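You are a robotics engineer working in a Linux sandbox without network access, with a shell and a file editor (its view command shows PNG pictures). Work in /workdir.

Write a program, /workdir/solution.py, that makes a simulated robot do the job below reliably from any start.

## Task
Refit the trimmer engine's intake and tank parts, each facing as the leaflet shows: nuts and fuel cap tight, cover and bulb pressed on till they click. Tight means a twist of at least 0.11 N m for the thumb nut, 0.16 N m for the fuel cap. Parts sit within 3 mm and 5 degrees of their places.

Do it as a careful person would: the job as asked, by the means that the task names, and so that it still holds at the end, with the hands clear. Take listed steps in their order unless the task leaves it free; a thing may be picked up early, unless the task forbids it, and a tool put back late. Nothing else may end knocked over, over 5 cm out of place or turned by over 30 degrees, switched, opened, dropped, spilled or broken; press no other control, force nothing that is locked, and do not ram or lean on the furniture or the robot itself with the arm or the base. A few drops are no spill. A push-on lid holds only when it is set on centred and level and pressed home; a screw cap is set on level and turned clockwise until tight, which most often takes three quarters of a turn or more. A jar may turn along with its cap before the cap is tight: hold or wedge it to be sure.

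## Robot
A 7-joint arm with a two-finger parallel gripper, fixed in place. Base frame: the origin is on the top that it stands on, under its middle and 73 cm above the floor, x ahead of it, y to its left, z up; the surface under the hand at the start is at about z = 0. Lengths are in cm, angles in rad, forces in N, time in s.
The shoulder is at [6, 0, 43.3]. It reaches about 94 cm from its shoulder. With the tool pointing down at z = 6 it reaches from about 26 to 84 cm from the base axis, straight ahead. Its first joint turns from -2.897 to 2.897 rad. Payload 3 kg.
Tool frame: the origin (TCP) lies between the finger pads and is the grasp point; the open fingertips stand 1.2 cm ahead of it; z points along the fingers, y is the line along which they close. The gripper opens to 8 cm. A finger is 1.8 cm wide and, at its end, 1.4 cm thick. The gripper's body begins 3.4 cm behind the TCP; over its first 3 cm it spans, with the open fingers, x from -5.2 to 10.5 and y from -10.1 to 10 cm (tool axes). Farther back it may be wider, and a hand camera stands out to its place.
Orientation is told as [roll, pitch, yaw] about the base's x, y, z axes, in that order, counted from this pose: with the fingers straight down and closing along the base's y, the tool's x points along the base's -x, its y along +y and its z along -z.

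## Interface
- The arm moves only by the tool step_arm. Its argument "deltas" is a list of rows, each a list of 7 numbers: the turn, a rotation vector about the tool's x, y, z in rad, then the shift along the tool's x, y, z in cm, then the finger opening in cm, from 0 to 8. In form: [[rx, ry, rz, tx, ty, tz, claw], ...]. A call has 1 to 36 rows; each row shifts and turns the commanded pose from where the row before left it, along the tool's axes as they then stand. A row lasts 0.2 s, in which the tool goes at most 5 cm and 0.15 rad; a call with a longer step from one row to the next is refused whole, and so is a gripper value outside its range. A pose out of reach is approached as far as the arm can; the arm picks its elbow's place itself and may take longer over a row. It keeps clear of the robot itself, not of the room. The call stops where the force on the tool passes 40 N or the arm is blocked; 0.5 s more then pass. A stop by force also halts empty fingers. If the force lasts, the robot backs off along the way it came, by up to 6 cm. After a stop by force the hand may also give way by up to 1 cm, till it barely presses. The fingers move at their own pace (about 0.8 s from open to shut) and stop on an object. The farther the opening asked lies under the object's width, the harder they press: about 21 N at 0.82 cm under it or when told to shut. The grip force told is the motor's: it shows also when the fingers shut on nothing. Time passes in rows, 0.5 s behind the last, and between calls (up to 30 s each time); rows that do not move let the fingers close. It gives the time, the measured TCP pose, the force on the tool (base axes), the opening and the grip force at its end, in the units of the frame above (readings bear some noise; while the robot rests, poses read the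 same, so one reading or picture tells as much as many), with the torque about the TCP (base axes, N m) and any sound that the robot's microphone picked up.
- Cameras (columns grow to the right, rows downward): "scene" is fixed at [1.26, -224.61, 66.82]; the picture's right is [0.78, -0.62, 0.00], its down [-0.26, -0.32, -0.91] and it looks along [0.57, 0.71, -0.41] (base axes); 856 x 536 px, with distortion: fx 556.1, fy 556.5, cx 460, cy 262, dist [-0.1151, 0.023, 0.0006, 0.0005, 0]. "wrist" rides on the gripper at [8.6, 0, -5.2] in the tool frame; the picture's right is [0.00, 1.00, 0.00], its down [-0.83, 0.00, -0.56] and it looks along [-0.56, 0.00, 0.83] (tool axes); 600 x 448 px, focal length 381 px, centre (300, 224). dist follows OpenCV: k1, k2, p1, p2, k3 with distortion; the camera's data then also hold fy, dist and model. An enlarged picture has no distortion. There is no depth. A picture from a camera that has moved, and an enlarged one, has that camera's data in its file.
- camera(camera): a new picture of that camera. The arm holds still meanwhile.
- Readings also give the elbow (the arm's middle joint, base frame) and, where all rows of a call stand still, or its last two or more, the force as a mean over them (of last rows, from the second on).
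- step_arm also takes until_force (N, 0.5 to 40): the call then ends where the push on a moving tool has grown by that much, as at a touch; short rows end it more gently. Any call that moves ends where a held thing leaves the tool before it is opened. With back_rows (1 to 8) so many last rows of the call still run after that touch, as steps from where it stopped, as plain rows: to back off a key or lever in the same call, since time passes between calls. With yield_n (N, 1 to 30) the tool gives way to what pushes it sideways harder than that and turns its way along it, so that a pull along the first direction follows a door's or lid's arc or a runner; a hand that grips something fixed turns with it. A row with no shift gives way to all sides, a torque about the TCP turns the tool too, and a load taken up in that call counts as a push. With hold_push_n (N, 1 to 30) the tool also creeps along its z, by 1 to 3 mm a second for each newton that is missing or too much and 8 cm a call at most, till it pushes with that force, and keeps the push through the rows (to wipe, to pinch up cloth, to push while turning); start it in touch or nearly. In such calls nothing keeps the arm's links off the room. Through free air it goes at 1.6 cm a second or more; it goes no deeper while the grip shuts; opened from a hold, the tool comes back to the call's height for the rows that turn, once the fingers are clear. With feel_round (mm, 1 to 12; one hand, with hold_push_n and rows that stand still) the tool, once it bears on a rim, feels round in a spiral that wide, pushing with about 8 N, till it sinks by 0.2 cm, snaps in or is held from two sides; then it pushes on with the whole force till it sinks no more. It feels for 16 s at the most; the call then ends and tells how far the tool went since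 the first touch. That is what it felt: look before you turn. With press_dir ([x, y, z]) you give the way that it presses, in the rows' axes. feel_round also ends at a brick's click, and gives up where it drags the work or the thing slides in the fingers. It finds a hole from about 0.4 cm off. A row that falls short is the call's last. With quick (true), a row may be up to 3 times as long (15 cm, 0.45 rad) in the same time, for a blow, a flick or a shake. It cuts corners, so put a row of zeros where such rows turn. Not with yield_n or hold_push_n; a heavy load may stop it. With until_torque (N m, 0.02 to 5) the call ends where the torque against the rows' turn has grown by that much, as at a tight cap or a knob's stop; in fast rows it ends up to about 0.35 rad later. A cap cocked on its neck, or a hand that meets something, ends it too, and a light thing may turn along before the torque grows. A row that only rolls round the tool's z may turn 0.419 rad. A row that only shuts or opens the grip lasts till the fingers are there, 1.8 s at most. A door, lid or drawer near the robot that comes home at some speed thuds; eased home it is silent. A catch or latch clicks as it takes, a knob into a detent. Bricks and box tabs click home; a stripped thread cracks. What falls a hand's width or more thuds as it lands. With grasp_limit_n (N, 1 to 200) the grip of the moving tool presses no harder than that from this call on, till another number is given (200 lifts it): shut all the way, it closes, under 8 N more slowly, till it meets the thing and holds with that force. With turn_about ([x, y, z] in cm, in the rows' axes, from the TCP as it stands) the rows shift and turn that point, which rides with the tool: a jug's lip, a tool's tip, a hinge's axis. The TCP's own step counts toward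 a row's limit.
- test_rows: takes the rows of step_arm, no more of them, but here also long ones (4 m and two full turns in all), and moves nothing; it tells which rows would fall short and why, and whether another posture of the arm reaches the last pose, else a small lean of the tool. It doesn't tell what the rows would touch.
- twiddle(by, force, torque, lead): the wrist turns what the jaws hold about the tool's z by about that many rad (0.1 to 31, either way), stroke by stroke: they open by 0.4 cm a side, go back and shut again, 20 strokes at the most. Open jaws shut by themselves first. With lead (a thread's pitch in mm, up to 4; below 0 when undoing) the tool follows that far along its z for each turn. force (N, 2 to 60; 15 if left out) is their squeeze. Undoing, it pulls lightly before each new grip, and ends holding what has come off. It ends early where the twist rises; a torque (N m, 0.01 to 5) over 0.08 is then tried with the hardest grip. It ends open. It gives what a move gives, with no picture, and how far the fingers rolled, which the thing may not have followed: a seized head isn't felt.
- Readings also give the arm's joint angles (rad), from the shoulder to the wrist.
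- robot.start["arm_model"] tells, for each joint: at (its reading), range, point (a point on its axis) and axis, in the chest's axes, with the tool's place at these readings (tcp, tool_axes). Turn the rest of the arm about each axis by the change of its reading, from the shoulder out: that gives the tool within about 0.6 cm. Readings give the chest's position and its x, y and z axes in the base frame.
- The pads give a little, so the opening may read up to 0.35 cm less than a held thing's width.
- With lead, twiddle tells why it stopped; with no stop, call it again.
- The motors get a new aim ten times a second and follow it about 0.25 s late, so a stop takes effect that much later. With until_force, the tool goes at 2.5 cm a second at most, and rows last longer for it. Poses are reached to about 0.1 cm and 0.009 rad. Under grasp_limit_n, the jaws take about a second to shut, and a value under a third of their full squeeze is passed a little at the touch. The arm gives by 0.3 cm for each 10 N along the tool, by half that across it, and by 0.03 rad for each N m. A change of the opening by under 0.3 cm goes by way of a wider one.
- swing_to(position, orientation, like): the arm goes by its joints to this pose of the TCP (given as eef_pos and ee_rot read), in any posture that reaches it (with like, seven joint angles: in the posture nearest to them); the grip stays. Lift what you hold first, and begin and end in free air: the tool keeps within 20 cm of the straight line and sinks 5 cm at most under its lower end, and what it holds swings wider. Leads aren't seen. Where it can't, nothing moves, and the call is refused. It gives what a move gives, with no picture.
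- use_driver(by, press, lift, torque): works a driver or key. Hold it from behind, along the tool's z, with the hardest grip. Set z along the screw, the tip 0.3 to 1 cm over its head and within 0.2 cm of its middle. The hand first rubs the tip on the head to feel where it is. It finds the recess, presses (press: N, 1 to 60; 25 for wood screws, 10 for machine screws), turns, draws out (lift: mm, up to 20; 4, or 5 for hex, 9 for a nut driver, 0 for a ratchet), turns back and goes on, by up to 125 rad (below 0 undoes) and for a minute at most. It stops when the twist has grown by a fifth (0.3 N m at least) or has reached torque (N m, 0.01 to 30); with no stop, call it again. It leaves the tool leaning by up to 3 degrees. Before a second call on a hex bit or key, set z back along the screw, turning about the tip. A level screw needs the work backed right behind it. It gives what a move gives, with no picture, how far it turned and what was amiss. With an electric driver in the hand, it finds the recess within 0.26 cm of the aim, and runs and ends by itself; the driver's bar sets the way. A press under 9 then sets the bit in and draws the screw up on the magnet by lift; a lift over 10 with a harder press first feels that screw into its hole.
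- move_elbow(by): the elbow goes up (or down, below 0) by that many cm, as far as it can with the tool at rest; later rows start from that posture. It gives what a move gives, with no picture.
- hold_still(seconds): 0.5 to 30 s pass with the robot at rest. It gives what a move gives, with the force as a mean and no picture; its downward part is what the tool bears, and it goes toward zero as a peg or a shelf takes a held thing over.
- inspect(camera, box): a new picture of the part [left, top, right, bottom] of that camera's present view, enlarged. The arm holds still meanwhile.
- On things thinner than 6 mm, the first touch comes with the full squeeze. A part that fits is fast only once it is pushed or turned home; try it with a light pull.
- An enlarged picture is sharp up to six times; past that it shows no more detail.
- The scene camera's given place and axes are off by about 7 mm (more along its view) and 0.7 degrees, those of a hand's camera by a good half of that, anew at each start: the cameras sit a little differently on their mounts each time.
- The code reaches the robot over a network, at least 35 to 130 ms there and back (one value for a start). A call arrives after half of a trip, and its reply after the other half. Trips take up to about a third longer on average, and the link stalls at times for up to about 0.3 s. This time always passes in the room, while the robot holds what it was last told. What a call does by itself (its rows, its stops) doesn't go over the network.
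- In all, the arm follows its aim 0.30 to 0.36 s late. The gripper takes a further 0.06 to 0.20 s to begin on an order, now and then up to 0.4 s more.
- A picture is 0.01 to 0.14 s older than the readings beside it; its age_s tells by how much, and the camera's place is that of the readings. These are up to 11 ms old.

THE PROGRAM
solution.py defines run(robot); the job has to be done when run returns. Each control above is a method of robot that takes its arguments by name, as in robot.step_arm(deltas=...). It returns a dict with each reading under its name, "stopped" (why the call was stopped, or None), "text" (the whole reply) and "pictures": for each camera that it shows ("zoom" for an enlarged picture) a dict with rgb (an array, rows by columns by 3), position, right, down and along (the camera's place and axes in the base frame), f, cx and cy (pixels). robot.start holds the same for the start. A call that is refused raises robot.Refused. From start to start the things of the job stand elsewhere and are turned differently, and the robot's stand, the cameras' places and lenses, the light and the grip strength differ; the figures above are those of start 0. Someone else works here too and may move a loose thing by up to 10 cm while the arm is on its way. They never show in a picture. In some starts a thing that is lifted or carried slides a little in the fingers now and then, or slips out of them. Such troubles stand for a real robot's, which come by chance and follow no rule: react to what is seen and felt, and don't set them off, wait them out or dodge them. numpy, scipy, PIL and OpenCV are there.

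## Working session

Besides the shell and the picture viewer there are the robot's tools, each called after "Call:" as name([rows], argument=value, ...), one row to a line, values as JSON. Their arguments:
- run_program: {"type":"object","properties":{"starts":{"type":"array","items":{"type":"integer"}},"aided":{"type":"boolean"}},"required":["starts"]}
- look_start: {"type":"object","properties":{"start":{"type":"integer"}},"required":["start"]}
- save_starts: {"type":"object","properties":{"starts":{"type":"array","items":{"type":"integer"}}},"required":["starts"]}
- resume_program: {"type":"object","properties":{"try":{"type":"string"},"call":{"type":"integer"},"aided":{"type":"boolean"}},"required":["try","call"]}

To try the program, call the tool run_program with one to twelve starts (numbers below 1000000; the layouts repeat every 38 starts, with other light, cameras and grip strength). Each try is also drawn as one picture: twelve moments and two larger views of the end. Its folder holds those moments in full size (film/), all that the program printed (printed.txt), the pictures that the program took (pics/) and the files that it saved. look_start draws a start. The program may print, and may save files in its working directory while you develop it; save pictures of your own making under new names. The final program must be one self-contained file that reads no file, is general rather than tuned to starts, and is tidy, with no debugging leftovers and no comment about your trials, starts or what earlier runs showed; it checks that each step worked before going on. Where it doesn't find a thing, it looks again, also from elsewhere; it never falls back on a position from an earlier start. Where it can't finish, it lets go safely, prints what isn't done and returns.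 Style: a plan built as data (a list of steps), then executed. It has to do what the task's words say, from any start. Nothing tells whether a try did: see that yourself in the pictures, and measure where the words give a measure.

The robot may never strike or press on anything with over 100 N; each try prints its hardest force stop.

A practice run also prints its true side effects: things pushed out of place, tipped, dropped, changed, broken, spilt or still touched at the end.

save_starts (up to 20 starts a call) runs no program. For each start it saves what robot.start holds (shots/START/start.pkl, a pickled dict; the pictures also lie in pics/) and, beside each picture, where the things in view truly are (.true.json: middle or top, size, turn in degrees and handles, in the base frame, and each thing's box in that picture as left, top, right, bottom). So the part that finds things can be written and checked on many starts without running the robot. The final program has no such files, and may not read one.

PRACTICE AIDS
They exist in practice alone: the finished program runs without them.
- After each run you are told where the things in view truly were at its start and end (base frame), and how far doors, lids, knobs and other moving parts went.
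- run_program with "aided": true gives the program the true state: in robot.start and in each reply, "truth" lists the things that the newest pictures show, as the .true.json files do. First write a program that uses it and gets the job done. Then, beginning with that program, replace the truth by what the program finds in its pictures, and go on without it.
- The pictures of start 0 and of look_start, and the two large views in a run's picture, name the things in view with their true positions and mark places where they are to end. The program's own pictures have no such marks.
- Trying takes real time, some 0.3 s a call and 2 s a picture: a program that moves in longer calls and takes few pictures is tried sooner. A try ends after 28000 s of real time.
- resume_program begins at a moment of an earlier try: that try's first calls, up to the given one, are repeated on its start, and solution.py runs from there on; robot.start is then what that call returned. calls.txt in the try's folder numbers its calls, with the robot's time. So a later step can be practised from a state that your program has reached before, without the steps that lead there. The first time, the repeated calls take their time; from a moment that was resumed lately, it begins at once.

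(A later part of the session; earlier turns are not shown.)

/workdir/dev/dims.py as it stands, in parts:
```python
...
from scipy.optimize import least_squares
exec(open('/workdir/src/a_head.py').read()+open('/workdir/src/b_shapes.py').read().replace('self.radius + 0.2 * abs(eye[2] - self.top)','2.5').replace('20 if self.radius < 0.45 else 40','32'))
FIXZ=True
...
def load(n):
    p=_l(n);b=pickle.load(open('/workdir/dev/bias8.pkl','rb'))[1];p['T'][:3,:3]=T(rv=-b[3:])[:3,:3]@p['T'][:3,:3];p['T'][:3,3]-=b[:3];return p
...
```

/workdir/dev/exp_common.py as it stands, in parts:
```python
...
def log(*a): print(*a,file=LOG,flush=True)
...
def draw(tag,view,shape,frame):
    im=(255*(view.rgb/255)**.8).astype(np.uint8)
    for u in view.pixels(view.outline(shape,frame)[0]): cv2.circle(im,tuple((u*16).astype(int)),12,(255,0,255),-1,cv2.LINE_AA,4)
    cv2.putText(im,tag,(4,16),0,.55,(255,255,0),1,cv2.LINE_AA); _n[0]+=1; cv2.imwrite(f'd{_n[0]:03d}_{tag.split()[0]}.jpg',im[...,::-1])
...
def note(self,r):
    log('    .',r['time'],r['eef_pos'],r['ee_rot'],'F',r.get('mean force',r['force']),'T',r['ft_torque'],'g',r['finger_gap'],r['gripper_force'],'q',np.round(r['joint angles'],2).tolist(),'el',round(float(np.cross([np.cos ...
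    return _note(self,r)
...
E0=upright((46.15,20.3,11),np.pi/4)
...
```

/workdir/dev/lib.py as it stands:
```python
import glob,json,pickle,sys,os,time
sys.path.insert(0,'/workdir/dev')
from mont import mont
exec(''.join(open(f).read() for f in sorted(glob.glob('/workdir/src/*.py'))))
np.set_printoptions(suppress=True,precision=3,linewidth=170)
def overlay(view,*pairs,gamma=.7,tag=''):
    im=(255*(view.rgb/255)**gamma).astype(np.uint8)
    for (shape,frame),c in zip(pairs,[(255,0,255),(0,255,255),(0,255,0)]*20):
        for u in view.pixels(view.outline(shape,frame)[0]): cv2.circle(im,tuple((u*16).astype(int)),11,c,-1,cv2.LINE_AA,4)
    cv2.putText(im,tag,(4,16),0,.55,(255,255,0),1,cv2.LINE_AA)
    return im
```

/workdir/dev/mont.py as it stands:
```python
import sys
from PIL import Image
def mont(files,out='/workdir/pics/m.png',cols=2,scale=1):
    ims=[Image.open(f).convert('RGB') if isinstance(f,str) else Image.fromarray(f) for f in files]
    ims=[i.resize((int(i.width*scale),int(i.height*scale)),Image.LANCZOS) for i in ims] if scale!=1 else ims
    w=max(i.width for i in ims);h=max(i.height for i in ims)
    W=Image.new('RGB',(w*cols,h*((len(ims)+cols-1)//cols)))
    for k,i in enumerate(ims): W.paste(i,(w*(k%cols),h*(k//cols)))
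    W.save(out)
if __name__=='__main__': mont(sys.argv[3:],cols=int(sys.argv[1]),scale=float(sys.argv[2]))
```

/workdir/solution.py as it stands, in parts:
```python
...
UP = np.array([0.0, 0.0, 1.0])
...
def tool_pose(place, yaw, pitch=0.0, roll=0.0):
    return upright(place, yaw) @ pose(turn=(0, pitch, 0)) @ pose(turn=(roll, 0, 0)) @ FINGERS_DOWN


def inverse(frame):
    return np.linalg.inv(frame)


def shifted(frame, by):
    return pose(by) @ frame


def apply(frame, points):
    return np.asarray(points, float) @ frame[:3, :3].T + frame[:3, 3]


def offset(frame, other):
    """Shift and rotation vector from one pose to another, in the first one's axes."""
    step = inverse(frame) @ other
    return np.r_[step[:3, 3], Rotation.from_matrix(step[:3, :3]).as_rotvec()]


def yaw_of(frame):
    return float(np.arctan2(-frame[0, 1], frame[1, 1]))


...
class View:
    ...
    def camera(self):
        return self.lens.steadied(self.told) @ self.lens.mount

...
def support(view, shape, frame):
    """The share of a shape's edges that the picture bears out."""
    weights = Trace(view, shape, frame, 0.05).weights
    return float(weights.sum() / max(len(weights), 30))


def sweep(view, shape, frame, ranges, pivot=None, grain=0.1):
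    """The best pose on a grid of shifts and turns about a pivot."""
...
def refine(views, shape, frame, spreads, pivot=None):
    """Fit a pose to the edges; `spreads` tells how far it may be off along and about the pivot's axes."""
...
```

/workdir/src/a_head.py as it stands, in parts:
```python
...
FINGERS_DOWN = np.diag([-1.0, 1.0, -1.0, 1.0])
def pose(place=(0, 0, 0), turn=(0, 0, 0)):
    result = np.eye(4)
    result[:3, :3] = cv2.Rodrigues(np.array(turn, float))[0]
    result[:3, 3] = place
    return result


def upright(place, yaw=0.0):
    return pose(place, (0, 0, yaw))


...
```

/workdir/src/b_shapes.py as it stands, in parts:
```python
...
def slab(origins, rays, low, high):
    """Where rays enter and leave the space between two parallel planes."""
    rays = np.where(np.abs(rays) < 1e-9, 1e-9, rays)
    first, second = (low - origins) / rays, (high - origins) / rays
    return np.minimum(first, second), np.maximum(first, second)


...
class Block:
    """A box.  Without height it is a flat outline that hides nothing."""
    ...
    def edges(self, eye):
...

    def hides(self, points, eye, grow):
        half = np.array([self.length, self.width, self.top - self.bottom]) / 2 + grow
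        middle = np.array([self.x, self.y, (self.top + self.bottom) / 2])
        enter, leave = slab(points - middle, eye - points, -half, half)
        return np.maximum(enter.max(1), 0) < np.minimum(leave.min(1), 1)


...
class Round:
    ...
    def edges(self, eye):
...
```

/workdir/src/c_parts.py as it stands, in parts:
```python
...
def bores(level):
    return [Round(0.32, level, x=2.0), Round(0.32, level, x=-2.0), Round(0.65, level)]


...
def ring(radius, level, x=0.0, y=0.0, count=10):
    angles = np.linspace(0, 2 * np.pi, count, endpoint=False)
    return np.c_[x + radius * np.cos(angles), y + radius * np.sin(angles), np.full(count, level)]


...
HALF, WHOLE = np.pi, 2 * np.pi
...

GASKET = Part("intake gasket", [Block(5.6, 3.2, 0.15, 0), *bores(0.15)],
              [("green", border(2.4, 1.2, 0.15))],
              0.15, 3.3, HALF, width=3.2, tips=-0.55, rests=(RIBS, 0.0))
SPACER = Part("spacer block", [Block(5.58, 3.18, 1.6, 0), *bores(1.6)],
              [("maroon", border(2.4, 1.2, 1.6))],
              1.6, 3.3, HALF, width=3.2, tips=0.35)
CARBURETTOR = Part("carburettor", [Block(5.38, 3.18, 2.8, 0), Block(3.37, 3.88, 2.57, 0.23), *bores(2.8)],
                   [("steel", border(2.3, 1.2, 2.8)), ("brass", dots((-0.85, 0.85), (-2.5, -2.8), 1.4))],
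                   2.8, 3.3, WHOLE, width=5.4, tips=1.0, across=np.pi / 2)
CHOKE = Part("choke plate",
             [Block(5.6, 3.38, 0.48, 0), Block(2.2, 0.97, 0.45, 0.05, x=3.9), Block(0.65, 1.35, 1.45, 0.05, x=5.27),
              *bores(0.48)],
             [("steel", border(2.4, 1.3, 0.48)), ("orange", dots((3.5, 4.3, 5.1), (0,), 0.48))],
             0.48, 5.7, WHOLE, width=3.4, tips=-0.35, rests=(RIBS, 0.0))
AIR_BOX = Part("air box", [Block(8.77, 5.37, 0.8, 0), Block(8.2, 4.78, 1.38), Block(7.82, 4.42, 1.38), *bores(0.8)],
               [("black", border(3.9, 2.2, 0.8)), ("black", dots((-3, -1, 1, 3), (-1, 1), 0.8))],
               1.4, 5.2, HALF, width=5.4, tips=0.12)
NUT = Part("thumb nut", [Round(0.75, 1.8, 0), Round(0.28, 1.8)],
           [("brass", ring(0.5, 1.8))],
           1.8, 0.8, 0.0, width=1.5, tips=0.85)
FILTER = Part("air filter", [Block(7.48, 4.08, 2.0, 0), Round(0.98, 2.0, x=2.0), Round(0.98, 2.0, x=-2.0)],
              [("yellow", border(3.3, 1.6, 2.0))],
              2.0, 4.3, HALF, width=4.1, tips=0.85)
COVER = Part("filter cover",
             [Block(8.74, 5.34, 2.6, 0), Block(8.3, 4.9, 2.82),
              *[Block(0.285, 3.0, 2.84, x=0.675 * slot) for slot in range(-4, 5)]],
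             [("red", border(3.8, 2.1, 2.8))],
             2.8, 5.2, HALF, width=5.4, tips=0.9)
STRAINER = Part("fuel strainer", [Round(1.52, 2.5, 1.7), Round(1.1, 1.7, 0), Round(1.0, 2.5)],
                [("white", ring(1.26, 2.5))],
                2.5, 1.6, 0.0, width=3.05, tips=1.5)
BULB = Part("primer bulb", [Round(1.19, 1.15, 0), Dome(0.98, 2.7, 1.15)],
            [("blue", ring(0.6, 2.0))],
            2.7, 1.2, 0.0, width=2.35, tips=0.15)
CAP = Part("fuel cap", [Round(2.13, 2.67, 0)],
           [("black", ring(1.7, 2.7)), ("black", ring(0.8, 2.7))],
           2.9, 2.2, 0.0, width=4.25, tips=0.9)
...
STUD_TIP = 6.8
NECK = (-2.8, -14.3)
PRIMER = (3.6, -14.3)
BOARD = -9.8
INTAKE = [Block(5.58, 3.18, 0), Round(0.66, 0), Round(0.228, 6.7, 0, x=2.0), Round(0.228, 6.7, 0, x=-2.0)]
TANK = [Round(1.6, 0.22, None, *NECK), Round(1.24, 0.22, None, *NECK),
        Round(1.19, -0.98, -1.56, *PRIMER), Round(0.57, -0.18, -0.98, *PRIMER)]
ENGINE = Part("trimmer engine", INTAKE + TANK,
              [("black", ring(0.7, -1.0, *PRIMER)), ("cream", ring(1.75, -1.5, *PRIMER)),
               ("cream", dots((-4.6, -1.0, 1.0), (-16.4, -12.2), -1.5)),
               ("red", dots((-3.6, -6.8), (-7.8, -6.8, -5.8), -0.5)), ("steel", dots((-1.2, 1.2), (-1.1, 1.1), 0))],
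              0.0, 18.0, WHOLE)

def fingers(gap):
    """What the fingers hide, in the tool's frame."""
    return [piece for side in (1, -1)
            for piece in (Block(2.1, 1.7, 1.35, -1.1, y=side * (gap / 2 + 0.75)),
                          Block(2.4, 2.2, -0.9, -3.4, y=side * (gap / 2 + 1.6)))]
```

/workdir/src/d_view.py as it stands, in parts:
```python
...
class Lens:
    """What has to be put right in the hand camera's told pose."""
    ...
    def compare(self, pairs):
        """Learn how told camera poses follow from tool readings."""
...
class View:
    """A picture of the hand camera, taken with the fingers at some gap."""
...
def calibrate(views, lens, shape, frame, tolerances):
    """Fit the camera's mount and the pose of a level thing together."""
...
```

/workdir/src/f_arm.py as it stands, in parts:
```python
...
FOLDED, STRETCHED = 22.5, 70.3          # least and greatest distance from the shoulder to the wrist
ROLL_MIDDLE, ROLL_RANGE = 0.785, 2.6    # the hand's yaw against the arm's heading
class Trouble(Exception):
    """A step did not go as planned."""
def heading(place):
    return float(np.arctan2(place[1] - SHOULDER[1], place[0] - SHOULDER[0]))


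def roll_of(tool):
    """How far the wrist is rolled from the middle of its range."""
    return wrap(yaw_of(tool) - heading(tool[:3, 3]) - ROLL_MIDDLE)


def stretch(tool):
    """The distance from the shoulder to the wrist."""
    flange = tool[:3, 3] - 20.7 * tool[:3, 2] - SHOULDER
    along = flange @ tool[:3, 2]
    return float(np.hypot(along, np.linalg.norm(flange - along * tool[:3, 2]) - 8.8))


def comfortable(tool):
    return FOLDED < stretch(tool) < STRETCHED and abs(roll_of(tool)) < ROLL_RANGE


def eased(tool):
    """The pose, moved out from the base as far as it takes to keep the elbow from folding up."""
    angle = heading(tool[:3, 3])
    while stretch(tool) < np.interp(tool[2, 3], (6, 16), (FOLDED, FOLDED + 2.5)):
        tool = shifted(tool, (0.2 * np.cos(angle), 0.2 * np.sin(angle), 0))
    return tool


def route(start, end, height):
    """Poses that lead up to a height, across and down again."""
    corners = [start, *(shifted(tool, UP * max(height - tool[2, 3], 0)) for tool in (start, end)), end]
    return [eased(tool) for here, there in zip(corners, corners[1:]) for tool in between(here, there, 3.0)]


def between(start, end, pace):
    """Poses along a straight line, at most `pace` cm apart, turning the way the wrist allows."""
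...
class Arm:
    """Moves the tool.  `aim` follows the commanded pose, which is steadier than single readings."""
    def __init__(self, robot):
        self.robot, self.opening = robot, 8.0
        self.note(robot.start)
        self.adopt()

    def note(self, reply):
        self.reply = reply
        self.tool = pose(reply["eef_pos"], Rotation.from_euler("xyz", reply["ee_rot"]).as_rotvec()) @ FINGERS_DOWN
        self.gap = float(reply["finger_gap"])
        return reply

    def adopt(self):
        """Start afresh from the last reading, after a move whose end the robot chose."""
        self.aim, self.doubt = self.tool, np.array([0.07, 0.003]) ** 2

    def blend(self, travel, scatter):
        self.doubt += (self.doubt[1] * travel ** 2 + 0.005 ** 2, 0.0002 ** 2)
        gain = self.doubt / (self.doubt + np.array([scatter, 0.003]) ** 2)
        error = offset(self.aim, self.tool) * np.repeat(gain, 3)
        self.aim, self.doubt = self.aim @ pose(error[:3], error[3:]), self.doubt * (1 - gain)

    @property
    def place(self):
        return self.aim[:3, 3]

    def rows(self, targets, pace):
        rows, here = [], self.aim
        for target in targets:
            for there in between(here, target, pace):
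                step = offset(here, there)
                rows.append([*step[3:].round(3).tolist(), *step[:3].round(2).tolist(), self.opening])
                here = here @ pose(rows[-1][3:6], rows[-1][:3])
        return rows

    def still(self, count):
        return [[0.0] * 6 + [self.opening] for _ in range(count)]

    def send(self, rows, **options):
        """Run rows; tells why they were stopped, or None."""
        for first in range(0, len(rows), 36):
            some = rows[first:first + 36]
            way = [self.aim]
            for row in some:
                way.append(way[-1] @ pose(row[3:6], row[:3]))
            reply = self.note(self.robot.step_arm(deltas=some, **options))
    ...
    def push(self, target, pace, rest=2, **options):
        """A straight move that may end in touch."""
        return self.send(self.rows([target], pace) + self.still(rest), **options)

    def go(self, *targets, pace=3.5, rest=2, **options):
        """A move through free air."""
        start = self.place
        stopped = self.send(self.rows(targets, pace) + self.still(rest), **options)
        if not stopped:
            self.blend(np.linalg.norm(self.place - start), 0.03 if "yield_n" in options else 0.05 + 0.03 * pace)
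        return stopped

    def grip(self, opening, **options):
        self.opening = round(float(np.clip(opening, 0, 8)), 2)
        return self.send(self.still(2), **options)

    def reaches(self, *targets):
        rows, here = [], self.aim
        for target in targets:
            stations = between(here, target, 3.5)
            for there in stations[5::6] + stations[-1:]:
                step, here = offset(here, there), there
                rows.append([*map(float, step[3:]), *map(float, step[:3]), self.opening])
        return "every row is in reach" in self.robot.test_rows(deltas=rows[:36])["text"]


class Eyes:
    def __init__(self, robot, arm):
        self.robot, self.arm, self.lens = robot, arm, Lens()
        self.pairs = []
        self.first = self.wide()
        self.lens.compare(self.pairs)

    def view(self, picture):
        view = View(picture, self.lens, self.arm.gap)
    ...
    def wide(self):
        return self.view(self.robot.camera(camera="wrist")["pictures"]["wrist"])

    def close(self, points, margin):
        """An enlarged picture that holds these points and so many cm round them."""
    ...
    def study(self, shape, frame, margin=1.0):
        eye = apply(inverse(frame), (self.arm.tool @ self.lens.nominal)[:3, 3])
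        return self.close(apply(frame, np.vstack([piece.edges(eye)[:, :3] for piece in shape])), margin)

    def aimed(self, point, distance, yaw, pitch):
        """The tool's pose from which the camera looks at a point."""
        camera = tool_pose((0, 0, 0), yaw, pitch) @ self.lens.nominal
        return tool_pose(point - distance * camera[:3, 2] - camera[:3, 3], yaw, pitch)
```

```bash
cd /workdir && cat > dev/t2.py <<'EOF'
from lib import *
lens=Lens(); E=upright((46.15,20.3,11),np.pi/4)
V={};pairs=[]
for f in sorted(glob.glob('/workdir/runs/006_start8/*.pkl')):
    p,a,b=pickle.load(open(f,'rb')); n=os.path.basename(f)[:-4]; V[n]=View(p,lens,8.)
    pairs.append((pose(a,Rotation.from_euler('xyz',b).as_rotvec())@FINGERS_DOWN,V[n].told))
lens.compare(pairs)
E=calibrate([V[f'e{i}_{k}'] for i in range(9) for k in ('stud','tank')],lens,ENGINE.shape,E,(.4,.3,.3,.2,.2,.1,.1,.06,.06,.04,.04,.03,.03,.03))
if __name__=='__main__':
    print(E[:3,3])
    B=[Block(26,26,-8.6,-9.8,.5,-5.3),Block(10.6,5.3,-1.55,-8.6,.4,-14.3),Block(17,8,0,-8.6,-.2,-6.6),Block(5,4,-2,-8.6,10.8,-6.6),Block(7.4,9.5,0,-8.6,0,1.5),Block(5,1.5,-1,-2.5,-6.3,.4),Block(2,4,-3,-5,0,7.8)]
    mont([overlay(V[n],(B,E)) for n in ('e0','e1','e2','e3','e4','e5')],cols=3)
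EOF
cd dev && python3 t2.py
```

```text
Traceback (most recent call last):
  File "/workdir/dev/t2.py", line 6, in <module>
    pairs.append((pose(a,Rotation.from_euler('xyz',b).as_rotvec())@FINGERS_DOWN,V[n].told))
                         ~~~~~~~~~~~~~~~~~~~^^^^^^^^^
  File "scipy/spatial/transform/_rotation.pyx", line 1428, in scipy.spatial.transform._rotation.Rotation.from_euler
  File "scipy/spatial/transform/_rotation.pyx", line 541, in scipy.spatial.transform._rotation._format_angles
ValueError: Expected `angles` to be at most 2-dimensional with width equal to number of axes specified, got () for shape
```

View /workdir/pics/m.png

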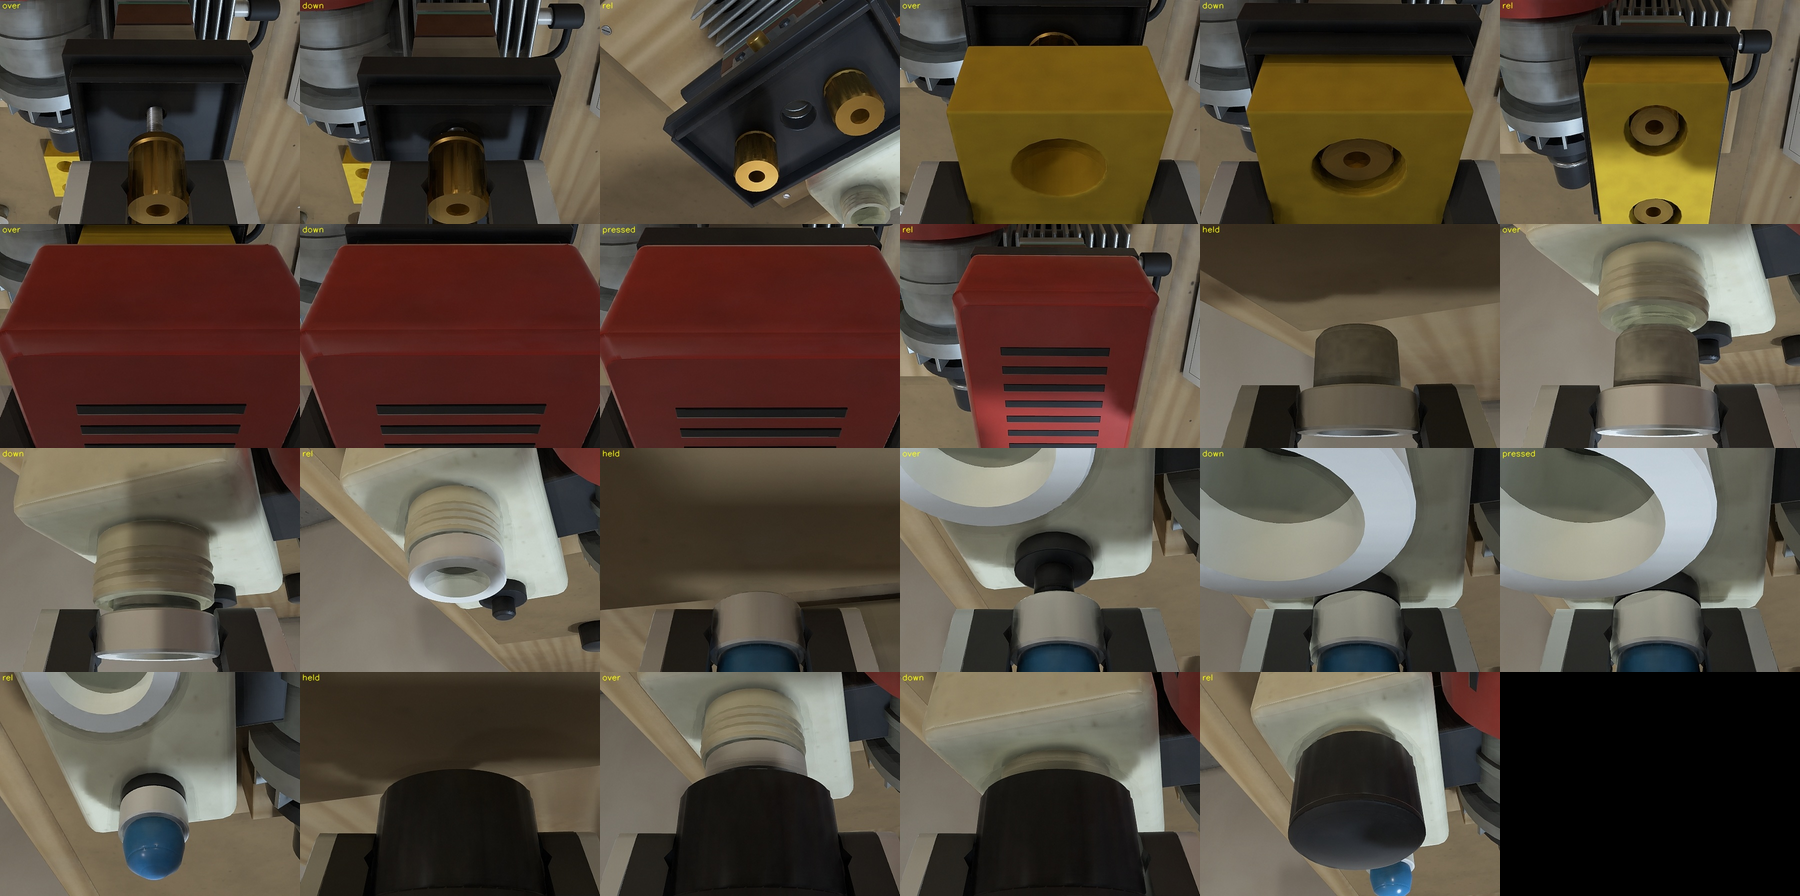

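```bash
cd /workdir/dev && sed -i "s/pairs.append((pose(a,Rotation.from_euler('xyz',b).as_rotvec())@FINGERS_DOWN,V\[n\].told))/pairs.append((a,V[n].told))/" t2.py && python3 -c "
import pickle;print(pickle.load(open('/workdir/runs/006_start8/e0.pkl','rb'))[1:])"; rm -f ../pics/m.png; python3 t2.py
```

```text
({'stopped': None, 'text': "time: 3.1\neef_pos: [47.47, 19.96, 36.9]\nee_rot: [-0.002, 0.303, -0.785]\nforce: [0.0, 0.2, 0.1]\nmean force: [0.0, 0.22, 0.04]\nft_torque: [-0.06, 0.01, 0.02]\nfinger_gap: 8.0\ngripper_force: 0.1\njoint angles: [0.227, -0.112, 0.127, 2.353, 0.333, 1.056, 0.949]\nelbow: [9.81, 2.14, 75.73]\njoints allow a turn about the tool's z of: [1.047, -4.538]\nchest position: [-0.0, -0.0, 43.3]\nchest axes: [[1.0, 0.0, 0.0], [0.0, 1.0, 0.0], [0.0, 0.0, 1.0]]", 'time': 3.1, 'eef_pos': [47.47, 19.96, 36.9], 'ee_rot': [-0.002, 0.303, -0.785], 'force': [0.0, 0.2, 0.1], 'mean force': [0.0, 0.22, 0.04], 'ft_torque': [-0.06, 0.01, 0.02], 'finger_gap': 8.0, 'gripper_force': 0.1, 'joint angles': [0.227, -0.112, 0.127, 2.353, 0.333, 1.056, 0.949], 'elbow': [9.81, 2.14, 75.73], "joints allow a turn about the tool's z of": [1.047, -4.538], 'chest position': [-0.0, -0.0, 43.3], 'chest axes': [[1.0, 0.0, 0.0], [0.0, 1.0, 0.0], [0.0, 0.0, 1.0]], 'pictures': {}}, None)Traceback (most recent call last):
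  File "/workdir/dev/t2.py", line 7, in <module>
    lens.compare(pairs)
    ~~~~~~~~~~~~^^^^^^^
  File "<string>", line 294, in compare
KeyError: (slice(None, 3, None), slice(None, 3, None))
```

View /workdir/pics/m.png

```text
The path /workdir/pics/m.png does not exist. Please provide a valid path.
```

```bash
cd /workdir/dev && sed -i "s/pairs.append((a,V\[n\].told))/pairs.append((pose(a['eef_pos'],Rotation.from_euler('xyz',a['ee_rot']).as_rotvec())@FINGERS_DOWN,V[n].told))/" t2.py && python3 t2.py
```

```text
[46.142 20.294 10.946]
```

View /workdir/pics/m.png

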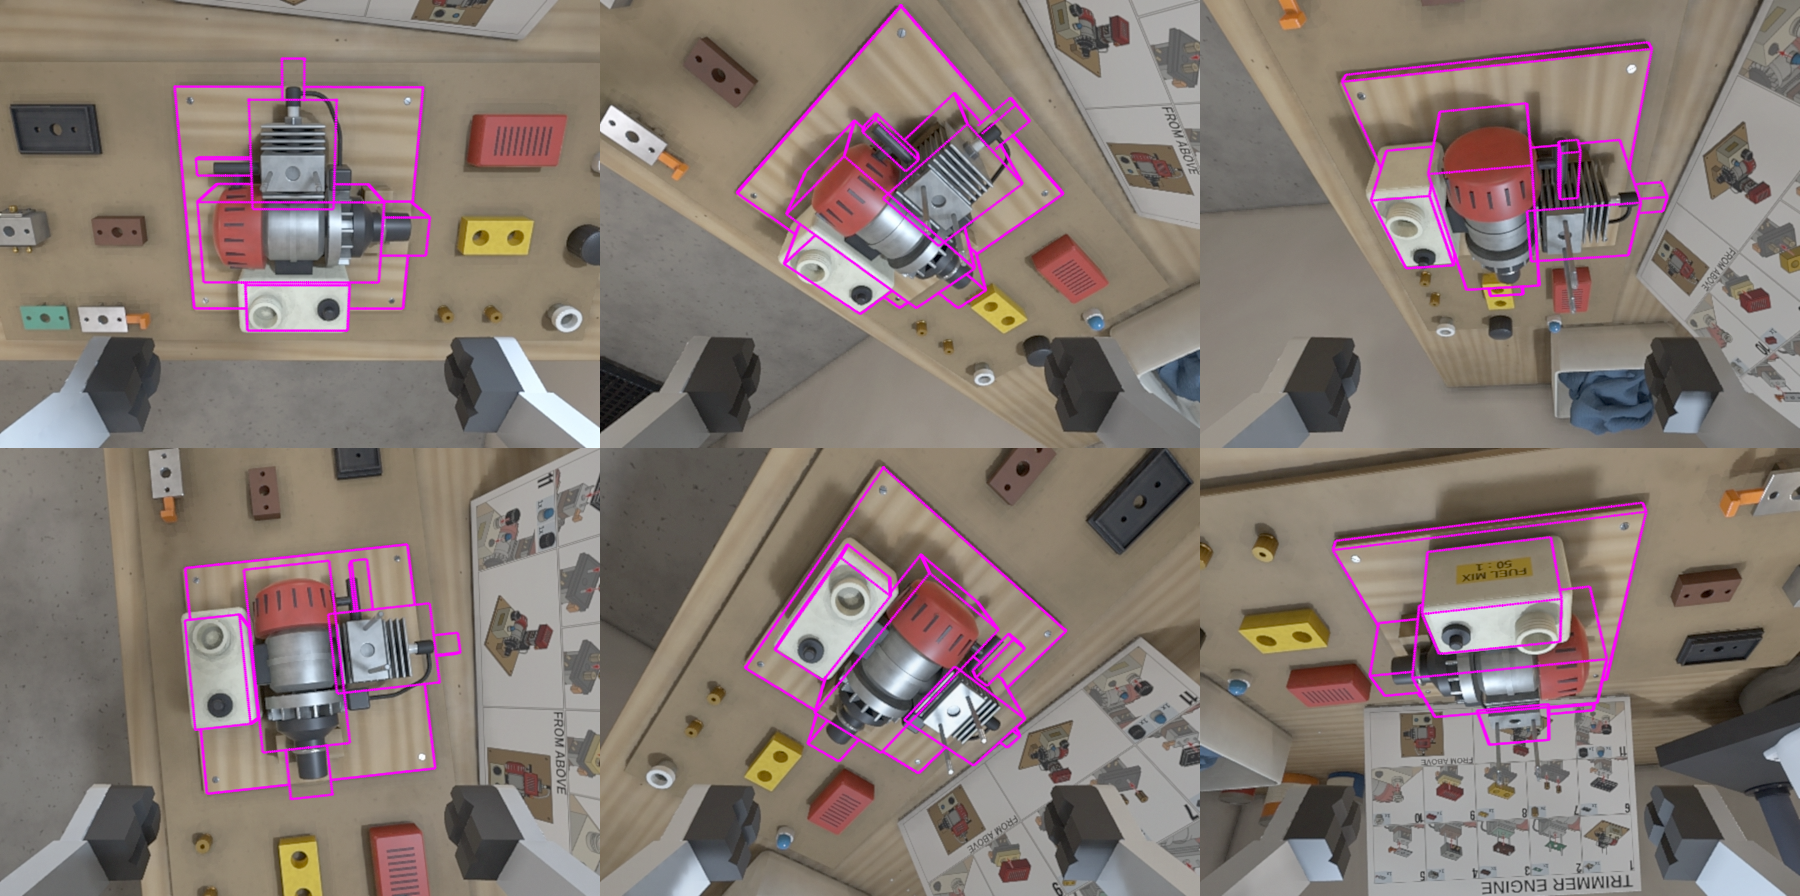

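```bash
cd /workdir && python3 - <<'EOF'
s=open('src/c_parts.py').read()
s=s.replace("0.15, 3.3, HALF, width=3.2, tips=-0.55","0.15, 3.3, HALF, width=3.2, tips=-0.7")
s=s.replace("[Block(5.6, 3.2, 0.15, 0), *bores(0.15)]","[Block(5.58, 3.16, 0.15, 0), *bores(0.15)]")
s=s.replace("1.6, 3.3, HALF, width=3.2, tips=0.35","1.6, 3.3, HALF, width=3.2, tips=0.4")
s=s.replace("0.48, 5.7, WHOLE, width=3.4, tips=-0.35","1.5, 5.7, WHOLE, width=3.4, tips=-0.45")
s=s.replace("1.8, 0.8, 0.0, width=1.5, tips=0.85","1.8, 0.8, 0.0, width=1.5, tips=0.85")
s=s.replace("width=3.05, tips=1.5","width=3.05, tips=1.2")
s+='''def hand(gap):
    """The room that the gripper takes up, in the tool's frame."""
    return fingers(gap) + [Block(6.6, 20.2, -3.4, -14), Block(15.7, 10, -3.4, -14, x=2.65)]


'''
s=s.replace('''

def fingers(gap)''','''ENGINE_BULK = [Block(26, 26, -8.6, BOARD, 0.5, -5.3), Block(11.2, 5.6, -1.55, -8.6, 0.1, -14.3),
               Block(15, 8.6, 0, -8.6, -0.3, -6.8), Block(5, 4, -2, -8.6, 9.3, -6.8), Block(8.4, 7.5, 0, -8.6, 0.8, 1),
               Block(4.5, 1.4, -2, -8.6, -5.3, -0.7), Block(2, 3, -3, -8.6, 0, 5.8), Block(4.5, 0.5, STUD_TIP, 0)]


def fingers(gap)''')
open('src/c_parts.py','w').write(s)

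s=open('src/b_shapes.py').read()
s=s.replace('''    def hides(self, points, eye, grow):
        half = np.array([self.length, self.width, self.top - self.bottom]) / 2 + grow
        middle = np.array([self.x, self.y, (self.top + self.bottom) / 2])
        enter, leave = slab(points - middle, eye - points, -half, half)
        return np.maximum(enter.max(1), 0) < np.minimum(leave.min(1), 1)
''','''    @property
    def middle(self):
        return np.array([self.x, self.y, (self.top + self.bottom) / 2])

    @property
    def half(self):
        return np.array([self.length, self.width, self.top - self.bottom]) / 2

    def hides(self, points, eye, grow):
        enter, leave = slab(points - self.middle, eye - points, -self.half - grow, self.half + grow)
        return np.maximum(enter.max(1), 0) < np.minimum(leave.min(1), 1)

    def distance(self, points):
        """To the nearest of these points; below zero if one lies inside."""
        return float((np.abs(points - self.middle) - self.half).max(1).min())
''')
s+='''def skeleton(shape, frame):
    """Points spread over all of a shape's edges."""
    return apply(frame, np.vstack([piece.edges(100 * UP)[::3, :3] for piece in shape]))


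'''
open('src/b_shapes.py','w').write(s)

s=open('src/f_arm.py').read()
s=s.replace("np.interp(tool[2, 3], (6, 16), (FOLDED, FOLDED + 2.5))","np.interp(tool[2, 3], (6, 22), (FOLDED, FOLDED + 6))")
s=s.replace('''        return self.send(self.rows([target], pace) + self.still(rest), **options)
''','''        stopped = self.send(self.rows([target], pace) + self.still(rest), **options)
        self.doubt[0] += 0.03 ** 2
        return stopped
''')
s=s.replace('''        stopped = self.send(self.rows(targets, pace) + self.still(rest), **options)
        if not stopped:
            self.blend(np.linalg.norm(self.place - start), 0.03 if "yield_n" in options else 0.05 + 0.03 * pace)
        return stopped
''','''        stopped = self.send(self.rows(targets, pace) + self.still(rest), **options)
        if stopped:
            raise Trouble(f"a move was cut short ({stopped})")
        self.blend(np.linalg.norm(self.place - start), 0.03 if "yield_n" in options else 0.05 + 0.03 * pace)

    def creep(self, target):
        """A short, exact move that ends at any touch."""
        self.go(target, pace=0.2, yield_n=8, until_force=8)

    def travel(self, target, height):
        way = route(self.aim, target, height)
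        if not self.reaches(way):
            raise Trouble("the way is out of reach")
        self.go(*way)

    def straighten(self):
        """Bring the elbow back over the line from the shoulder to the tool."""
        joints = self.reply["joint angles"]
        if abs(joints[2]) > 0.3:
            like = [heading(self.place), 0.2, 0.0, joints[3], 0.0, joints[5], -roll_of(self.aim) - ROLL_MIDDLE]
            angles = Rotation.from_matrix((self.aim @ FINGERS_DOWN)[:3, :3]).as_euler("xyz")
            self.note(self.robot.swing_to(position=self.place.tolist(), orientation=angles.tolist(), like=like))
            self.adopt()
''')
a=s.index("    def reaches(self"); b=s.index("class Eyes")
s=s[:a]+'''    def reaches(self, way):
        stations = [self.aim, *way[::-(len(way) // 36 + 1)][::-1]]
        steps = [offset(here, there) for here, there in zip(stations, stations[1:])]
        rows = [[*step[3:].tolist(), *step[:3].tolist(), self.opening] for step in steps]
        return "every row is in reach" in self.robot.test_rows(deltas=rows)["text"]


'''+s[b:]
s=s.replace('''        self.gap = float(reply["finger_gap"])
        return reply''','''        self.gap = float(reply["finger_gap"])
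        self.clicks += any(line.startswith("heard") and ("snap" in line or "click" in line)
                           for line in reply["text"].splitlines())
        return reply''').replace("self.robot, self.opening = robot, 8.0","self.robot, self.opening, self.clicks = robot, 8.0, 0")
s=s.replace('''        eye = apply(inverse(frame), (self.arm.tool @ self.lens.nominal)[:3, 3])
        return self.close(apply(frame, np.vstack([piece.edges(eye)[:, :3] for piece in shape])), margin)''','''        return self.close(skeleton(shape, frame), margin)''')
s=s.replace("    return [eased(tool) for here, there in zip(corners, corners[1:]) for tool in between(here, there, 3.0)]","    legs = [between(here, there, 3.0) for here, there in zip(corners, corners[1:]) if not np.allclose(here, there)]\n    return [eased(tool) for leg in legs for tool in leg] or [end]")
open('src/f_arm.py','w').write(s)
EOF
cat > src/g_plan.py <<'EOF'
# ---------------------------------------------------------------- the plan

@dataclass(frozen=True, eq=False)
class Step:
    part: Part
    seat: tuple             # where the part's origin belongs, in the engine's frame
    entry: float            # height over the seat at which it first meets the engine
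    perch: float = 0.0      # height over the seat at which it rests until it is fastened
    press: float = 0.0      # the hardest push that it may take to make it click
    twist: float = 0.0      # N m at which it is tight
    lead: float = 0.0       # of its thread


FLOOR = 5.8     # of the fitted air box

PLAN = [
    Step(GASKET, (0, 0, 0.0), entry=STUD_TIP),
    Step(SPACER, (0, 0, 0.15), entry=STUD_TIP - 0.15),
    Step(CARBURETTOR, (0, 0, 1.75), entry=STUD_TIP - 1.75),
    Step(CHOKE, (0, 0, 4.55), entry=STUD_TIP - 4.55),
    Step(AIR_BOX, (0, 0, 5.0), entry=STUD_TIP - 5.0),
    Step(NUT, (2.0, 0, FLOOR), entry=STUD_TIP - FLOOR, perch=0.54, twist=0.11, lead=0.08),
    Step(NUT, (-2.0, 0, FLOOR), entry=STUD_TIP - FLOOR, perch=0.54, twist=0.11, lead=0.08),
    Step(FILTER, (0, 0, FLOOR), entry=1.8),
    Step(COVER, (0, 0, FLOOR), entry=2.0, perch=0.58, press=30),
    Step(STRAINER, (*NECK, -1.45), entry=1.7),
    Step(BULB, (*PRIMER, -1.0), entry=0.85, perch=0.1, press=14),
    Step(CAP, (*NECK, -1.33), entry=2.4, perch=0.61, twist=0.16, lead=0.3),
]


EOF
cat > src/h_job.py <<'EOF'
# ---------------------------------------------------------------- the job

LEANS = (0.0, 0.1, -0.1, 0.2, -0.2, 0.3, -0.3, 0.4, -0.4, 0.5, -0.5, 0.6, -0.6)
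PROBES = [np.zeros(3), np.zeros(3), *ring(0.12, 0, count=6), *ring(0.24, 0, count=12)]


def strain(tool):
    """How awkward a pose is for the arm."""
    if not comfortable(tool):
        return np.inf
    return 0.02 * (roll_of(tool) + 0.5) ** 2 + 0.2 * max(stretch(tool) - STRETCHED + 1, 0)


def crowding(tool, gap, points):
    """How badly the hand crowds these points."""
    local = apply(inverse(tool), points)
    room = min(piece.distance(local) for piece in hand(gap))
    return 0.3 * max(1.0 - room, 0) + 10 * max(0.1 - room, 0)


class Job:
    def __init__(self, robot):
        self.arm = Arm(robot)
        self.eyes = Eyes(robot, self.arm)
        self.engine = None
        self.loose = {}         # step: pose in which its part was last seen lying
        self.done = []
        self.held = None        # pose of the held part in the tool's frame

    @property
    def cruise(self):
        """A height of the tool at which a held part clears the finished engine."""
        return self.engine[2, 3] + 12.5

    def seat(self, step):
        return self.engine @ pose(step.seat)

    def measure_engine(self):
        """Look at the engine from all round, to place it and to true up the camera."""
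        arm, eyes, views = self.arm, self.eyes, []
        middle, facing = apply(self.engine, (0, -7, 0)), heading(self.engine[:3, 3])
        for turn, lean, distance in ((-1.2, 0.55, 30), (-1.2, 0, 26), (0.3, 0, 26), (1.1, 0.55, 30),
                                     (1.9, -0.15, 26), (3.0, 0, 26)):
            arm.travel(eyes.aimed(middle, distance, facing + turn, lean), self.cruise)
            views += [eyes.study(INTAKE, self.engine, 1.2), eyes.study(TANK, self.engine, 1.2)]
        eyes.lens.compare(eyes.pairs)
        self.engine = calibrate(views, eyes.lens, ENGINE.shape, self.engine, (0.4, 0.3, 0.3, 0.2, 0.2, 0.1, 0.1, 0.06))
        for shape, place, turns in ((INTAKE, (0, 0, 10), (3.0, 1.9, 0.3)), (TANK, (0, -14.3, 6), (1.9, 0.3))):
            for turn in turns:
                arm.travel(tool_pose(apply(self.engine, place), facing + turn), self.engine[2, 3] + 10)
                views.append(eyes.study(shape, self.engine))
        eyes.lens.compare(eyes.pairs)
        self.engine = calibrate(views, eyes.lens, ENGINE.shape, self.engine, (0.1, 0.06, 0.06, 0.04, 0.04, 0.03, 0.03))
        self.views = views
        if np.median([support(view, ENGINE.shape, self.engine) for view in views]) < 0.5:
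            raise Trouble("the engine's outline does not show where it was taken to be")

    # ------------------------------------------------------------ taking a part

    def obstacles(self, step):
        things = [(ENGINE_BULK, self.engine)] + [(other.part.shape, self.seat(other)) for other in self.done]
        things += [(other.part.shape, frame) for other, frame in self.loose.items() if other is not step]
        return np.vstack([skeleton(shape, frame) for shape, frame in things])

    def best_seat(self, step, held):
        """Of the turns in which the part fits its seat, the one that suits the hand best, and its cost."""
        points, choices = self.obstacles(step), []
        for turn in np.arange(0, WHOLE - 0.01, step.part.period or np.pi / 12):
            seat = self.seat(step) @ upright((0, 0, 0), turn)
            tool = seat @ inverse(held)
            choices.append((strain(tool) + (0 if step.part.period else crowding(tool, step.part.width, points)), seat))
        return min(choices, key=lambda choice: choice[0])

    def best_grasp(self, step, frame):
        """The tool's pose, in the lying part's frame, in which to take it."""
        part, points, choices = step.part, self.obstacles(step), []
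        for turn, lean in product(np.arange(0, WHOLE - 0.01, HALF if part.period else np.pi / 12), LEANS):
            grasp = tool_pose(UP * (part.tips + 1.2 * np.cos(lean) + 0.9 * abs(np.sin(lean))), part.across + turn, lean)
            grasp = shifted(grasp, -grasp[:3, 2] * (0.6, 0.6, 0))
            tool = frame @ grasp
            cost = 2 * abs(lean) + max(strain(tool), strain(shifted(tool, 2.5 * UP)))
            if np.isfinite(cost):
                cost += crowding(tool, part.width + 1.6, points)
                cost += self.best_seat(step, inverse(grasp))[0] if part.period else 0
                choices.append((cost, grasp))
        for cost, grasp in sorted(choices, key=lambda choice: choice[0])[:40]:
            over = shifted(frame @ grasp, 2.5 * UP)
            if cost < 4 and self.arm.reaches(route(self.arm.aim, over, self.cruise) + [frame @ grasp]):
                return grasp
        raise Trouble("there is no way to get hold of it")

    def take(self, step):
        arm, part = self.arm, step.part
        frame = self.find(step)
        grasp = self.best_grasp(step, frame)
        clear = part.height - part.tips + 0.5
        arm.opening = part.width + 1.6
        arm.travel(shifted(frame @ grasp, (clear + 3) * UP), self.cruise)
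        frame = self.look_again(step, frame)
        arm.creep(eased(shifted(frame @ grasp, clear * UP)))
        frame = self.look_again(step, frame)
        arm.creep(frame @ grasp)
        arm.grip(0)
        if abs(arm.gap - part.width + 0.08) > 0.3:
            raise Trouble(f"the fingers closed to {arm.gap:.1f} cm")
        self.held = inverse(arm.tool) @ frame
        self.held[1, 3] = 0
        self.look_in_hand(part, resting=True)
        arm.go(shifted(arm.aim, 2.2 * UP), pace=0.6)

    def look_again(self, step, frame):
        part = step.part
        view = self.eyes.study(part.shape, frame, 1.3)
        frame = sweep(view, part.shape, frame, (0.8, 0.8, 0, 0, 0, 0.12 * bool(part.period)))
        frame = refine([view], part.shape, frame, (0.3, 0.3, 0.02, 0, 0, 0.1 * bool(part.period)))
        if self.judge("lie", view, part, frame) < 0.4:
            raise Trouble("it is no longer where it was seen")
        self.loose[step] = frame
        return frame

    def look_in_hand(self, part, resting=False):
        """Measure how the part sits between the fingers."""
        view = self.eyes.study(part.shape, self.arm.tool @ self.held)
        tool = view.tool
        before = tool @ self.held
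        near = refine([view], part.shape, before, (0.1, 0.03, 0.005, 0.003, 0.002, 0.005), tool)
        far = sweep(view, part.shape, before, (1.0, 0, 1.0, 0, 0.3, 0), tool)
        far = refine([view], part.shape, far, (0.3, 0.03, 0.3, 0.005, 0.1, 0.005), tool)
        a, b = self.judge("near", view, part, near), self.judge("far", view, part, far)
        self.held = inverse(tool) @ (far if b > a + 0.1 else near)
        self.note("held", offset(before, near), offset(before, far))

    # ------------------------------------------------------------ fitting it

    def height(self, step):
        """Of the held part over its seat."""
        return (self.arm.tool @ self.held)[2, 3] - self.seat(step)[2, 3]

    def set_on(self, step):
        """Carry the part over and lower it lightly, trying a little aside wherever it catches."""
        arm = self.arm
        seat = self.best_seat(step, self.held)[1]

        def over(height, aside=0.0):
            return seat @ pose(height * UP + aside) @ inverse(self.held)

        arm.travel(over(step.entry + 2.0), self.cruise)
        self.look_in_hand(step.part)
        lowest = step.perch - 0.3
        if step.entry + step.seat[2] == STUD_TIP:
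            lowest = max(lowest, self.engine[2, 3] + STUD_TIP - 3.6 - over(0)[2, 3])
        enough = max(lowest + 0.2, step.perch + (0.25 if step.perch else 0.7))
        start = step.entry + 0.3
        for aside in PROBES:
            arm.creep(over(start, aside))
            if not arm.push(over(max(start - 0.8, lowest), aside), 0.06, rest=0, until_force=5, yield_n=6):
                arm.push(over(lowest, aside), 0.12, until_force=5, yield_n=3)
            self.note("probe", aside, self.height(step), enough)
            if self.height(step) < enough:
                return
            start = self.height(step) + 0.3
            arm.push(over(start, aside), 0.15, yield_n=3)
            self.look_in_hand(step.part)
        raise Trouble("it does not go on")

    def press_home(self, step, clicks):
        self.arm.push(shifted(self.arm.aim, -(step.perch + 0.3 + 0.03 * step.press) * UP), 0.08, until_force=step.press)
        self.note("press", self.height(step), self.arm.clicks - clicks)
        if self.arm.clicks == clicks:
            raise Trouble("it did not click")

    def screw_home(self, step):
        """Turn stroke by stroke until the twist rises, then on in small steps until it is ample."""
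        arm, part, seat = self.arm, step.part, self.seat(step)
        place = seat[:3, 3] + (step.perch + part.tips + 1.2) * UP
        points = self.obstacles(step)
        yaws = heading(place) + ROLL_MIDDLE + np.arange(2.4, -2.41, -0.2)
        free = [crowding(tool_pose(place, yaw), part.width + 1, points) < 0.25 for yaw in yaws]
        self.note("free", "".join("o" if one else "x" for one in free))
        first, count = yaws[0], (free + [False]).index(False) - 1
        arm.grip(part.width + 1)
        arm.creep(shifted(arm.aim, (part.height - part.tips + 0.3) * UP))
        arm.go(tool_pose((*place[:2], arm.place[2]), first))
        arm.creep(tool_pose(place, first))
        for stroke in range(int(1.6 * step.perch / step.lead * WHOLE / (0.2 * count)) + 1):
            arm.grip(0)
            sinks = np.diff(np.round(np.arange(count + 1) * 0.2 * step.lead / WHOLE, 2))
            if arm.send([[0, 0, 0.2, 0, 0, sink, 0] for sink in sinks.tolist()], until_torque=step.twist):
                break
            arm.grip(part.width + 1)
            arm.send([[0, 0, -0.2, 0, 0, 0, arm.opening]] * count)
        else:
            raise Trouble("it does not get tight")
        arm.grip(part.width + 1)
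        arm.go(tool_pose(arm.place, first - 1.0))
        arm.grip(0)
        twists = []
        while len(twists) < 24:
            arm.send([[0, 0, 0.025, 0, 0, 0, 0]] * 2)
            twists.append(arm.reply["ft_torque"][2])
            if twists[-1] > 3 * step.twist or sum(twists[-3:]) / 3 > 1.6 * step.twist:
                break
        self.note("twists", stroke, twists)

    def let_go(self, step):
        arm = self.arm
        arm.grip(step.part.width + 1.2)
        self.held = None
        top = self.seat(step)[2, 3] + max(step.entry, step.part.height)
        arm.go(shifted(arm.aim, (top + 3.5 - arm.place[2]) * UP), pace=0.8)

    def check(self, step):
        part, seat = step.part, self.seat(step)
        self.arm.grip(8)
        view = self.eyes.study(part.shape, seat, 1.3)
        frame = refine([view], part.shape, seat, (0.1, 0.1, 0.2, 0.02, 0.02, 0.03))
        self.note("check", offset(seat, frame), self.judge("check", view, part, frame))

    def carry_out(self, step):
        self.take(step)
        clicks = self.arm.clicks
        self.set_on(step)
        if step.press:
            self.press_home(step, clicks)
        if step.twist:
            self.screw_home(step)
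        self.let_go(step)
        self.check(step)
        self.done.append(step)
        del self.loose[step]
        self.rest()

    def rest(self):
        place = apply(self.engine, (0, -7, 14))
        self.arm.travel(tool_pose(place, heading(place) + 0.3), self.cruise)
        self.arm.straighten()


EOF
cat > dev/aided.py <<'EOF'
ORIGIN={CARBURETTOR:(0,.28),CHOKE:(-1.42,0)}
def t_find(self,step):
    part=step.part
    r=self.arm.robot.camera(camera='scene'); ts=[t for t in r['truth'] if t['name']==part.name and t['centre'][2]<9]
    if not ts:
        self.arm.travel(self.eyes.aimed(np.array([68,28,1.]),45,.5,.3),25); ts=[t for t in self.arm.robot.camera(camera='wrist')['truth'] if t['name']==part.name and t['centre'][2]<9]
    if not ts: raise Trouble('not seen')
    t=ts[0]; log('TRUTH',t)
    self.loose[step]=upright((*t['centre'][:2],t['foot_top_z'][0]-11+self.engine[2,3]),np.radians(t['yaw']))@pose((*ORIGIN.get(part,(0,0)),0))
    return self.loose[step]
def t_judge(self,tag,view,part,frame):
    s=support(view,part.shape,frame); log(tag,part.name,round(s,2),frame[:3,3],round(np.degrees(yaw_of(frame)),1)); draw(f'{tag} {s:.2f}',view,part.shape,frame)
    REC.append((tag,part.name,view.number,view.gap,frame)); return s
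Job.find=t_find; Job.judge=t_judge; Job.note=lambda self,*a:log(*a)
REC=[]; _view=Eyes.view; PICS=[]
def t_view(self,p):
    v=_view(self,p); v.number=len(PICS); PICS.append(dict(p,rgb=cv2.imencode('.png',p['rgb'][...,:3])[1],gap=v.gap,tool=self.arm.tool)); return v
Eyes.view=t_view
def run(robot):
    job=Job(robot); job.engine=E0; arm=job.arm
    try:
        for p,d,y,l in (((52,0,0),55,0,.5),((50.9,15.6,1),55,-.785,.5)):
            arm.travel(job.eyes.aimed(np.array(p),d,y,l),40); REC.append(('survey','',job.eyes.wide().number,8,None))
        job.measure_engine(); log('ENGINE',job.engine[:3,3],np.degrees(yaw_of(job.engine)),offset(np.eye(4),job.eyes.lens.mount),[round(support(v,ENGINE.shape,job.engine),2) for v in job.views])
        job.rest()
        for step in PLAN:
            for k in range(3):
                log('STEP',step.part.name)
                try: job.carry_out(step); break
                except Trouble as t:
                    print(step.part.name,t); log('TROUBLE',t); REC.append(('trouble','',job.eyes.wide().number,8,None))
                    if arm.opening==0 and arm.gap>.5 and arm.place[2]>8: return
                    arm.grip(8); job.held=None; job.rest()
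            else: return
    finally:
        pickle.dump((REC,PICS,job.eyes.lens.__dict__,job.engine),open('rec.pkl','wb'))
EOF
cat > mk.sh <<'EOF'
#!/bin/bash
cd /workdir; cat src/*.py dev/exp_common.py dev/$1.py > solution.py
EOF
./mk.sh aided; python3 -m pyflakes solution.py 2>&1 | head
```

```text
python3.13: No module named pyflakes
```

Call:
run_program(starts=[1], aided=true)

```text
start 1: the program ran to its end; ended at 667 s after 343 calls; force stops 0; side effects: engine cover is still touched; picture: runs/021_start1/film.png
truly, at the start (base frame, cm): intake gasket middle [38.0, -15.0, 3.1], turned 45.0 degrees; spacer block middle [37.5, 0.0, 2.0], turned 45.0 degrees; carburettor middle [29.2, -7.9, 2.6], turned 45.0 degrees; choke plate middle [44.2, -8.8, 3.8], turned 45.0 degrees; air box middle [25.5, 4.2, 1.9], turned 45.0 degrees; air filter middle [68.9, 30.8, 2.2], turned 45.0 degrees; fuel strainer middle [83.4, 30.4, 2.5], turned 45.0 degrees; thumb nut middle [73.2, 20.2, 2.1], turned 45.0 degrees; thumb nut middle [77.4, 24.4, 2.1], turned 45.0 degrees; filter cover middle [61.5, 38.9, 2.6], turned 45.0 degrees; fuel cap middle [77.8, 38.2, 2.7], turned 45.0 degrees; trimmer engine middle [50.4, 16.8, 9.5], turned 45.0 degrees
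truly, at the end (base frame, cm): intake gasket middle [46.1, 20.3, 11.1], turned 45.0 degrees; spacer block middle [46.2, 20.3, 12.0], turned 45.0 degrees; carburettor middle [46.4, 20.1, 14.1], turned 45.0 degrees; air box middle [46.2, 20.3, 16.7], turned 44.0 degrees; air filter middle [46.2, 20.4, 17.8], turned 45.0 degrees; fuel strainer middle [83.4, 30.4, 2.5], turned 45.0 degrees; filter cover middle [46.3, 20.3, 18.8], turned 45.0 degrees; fuel cap middle [77.8, 38.2, 2.7], turned 45.0 degrees; trimmer engine middle [50.4, 16.8, 9.5], turned 45.0 degrees; brown work board middle [50.9, 15.6, 1.5], turned 45.0 degrees; leaflet middle [33.2, 44.1, 13.3], turned 47.0 degrees
truly, parts that move: white mailer left front ear turns from 90 (shut) to 0 (open) degrees: -0 at the start, -0 to -0 on the way, -0 at the end; white mailer front wall turns from 90 (shut) to 0 (open) degrees: 0 at the start, 0 to 0 on the way, 0 at the end
filter cover it did not click
```

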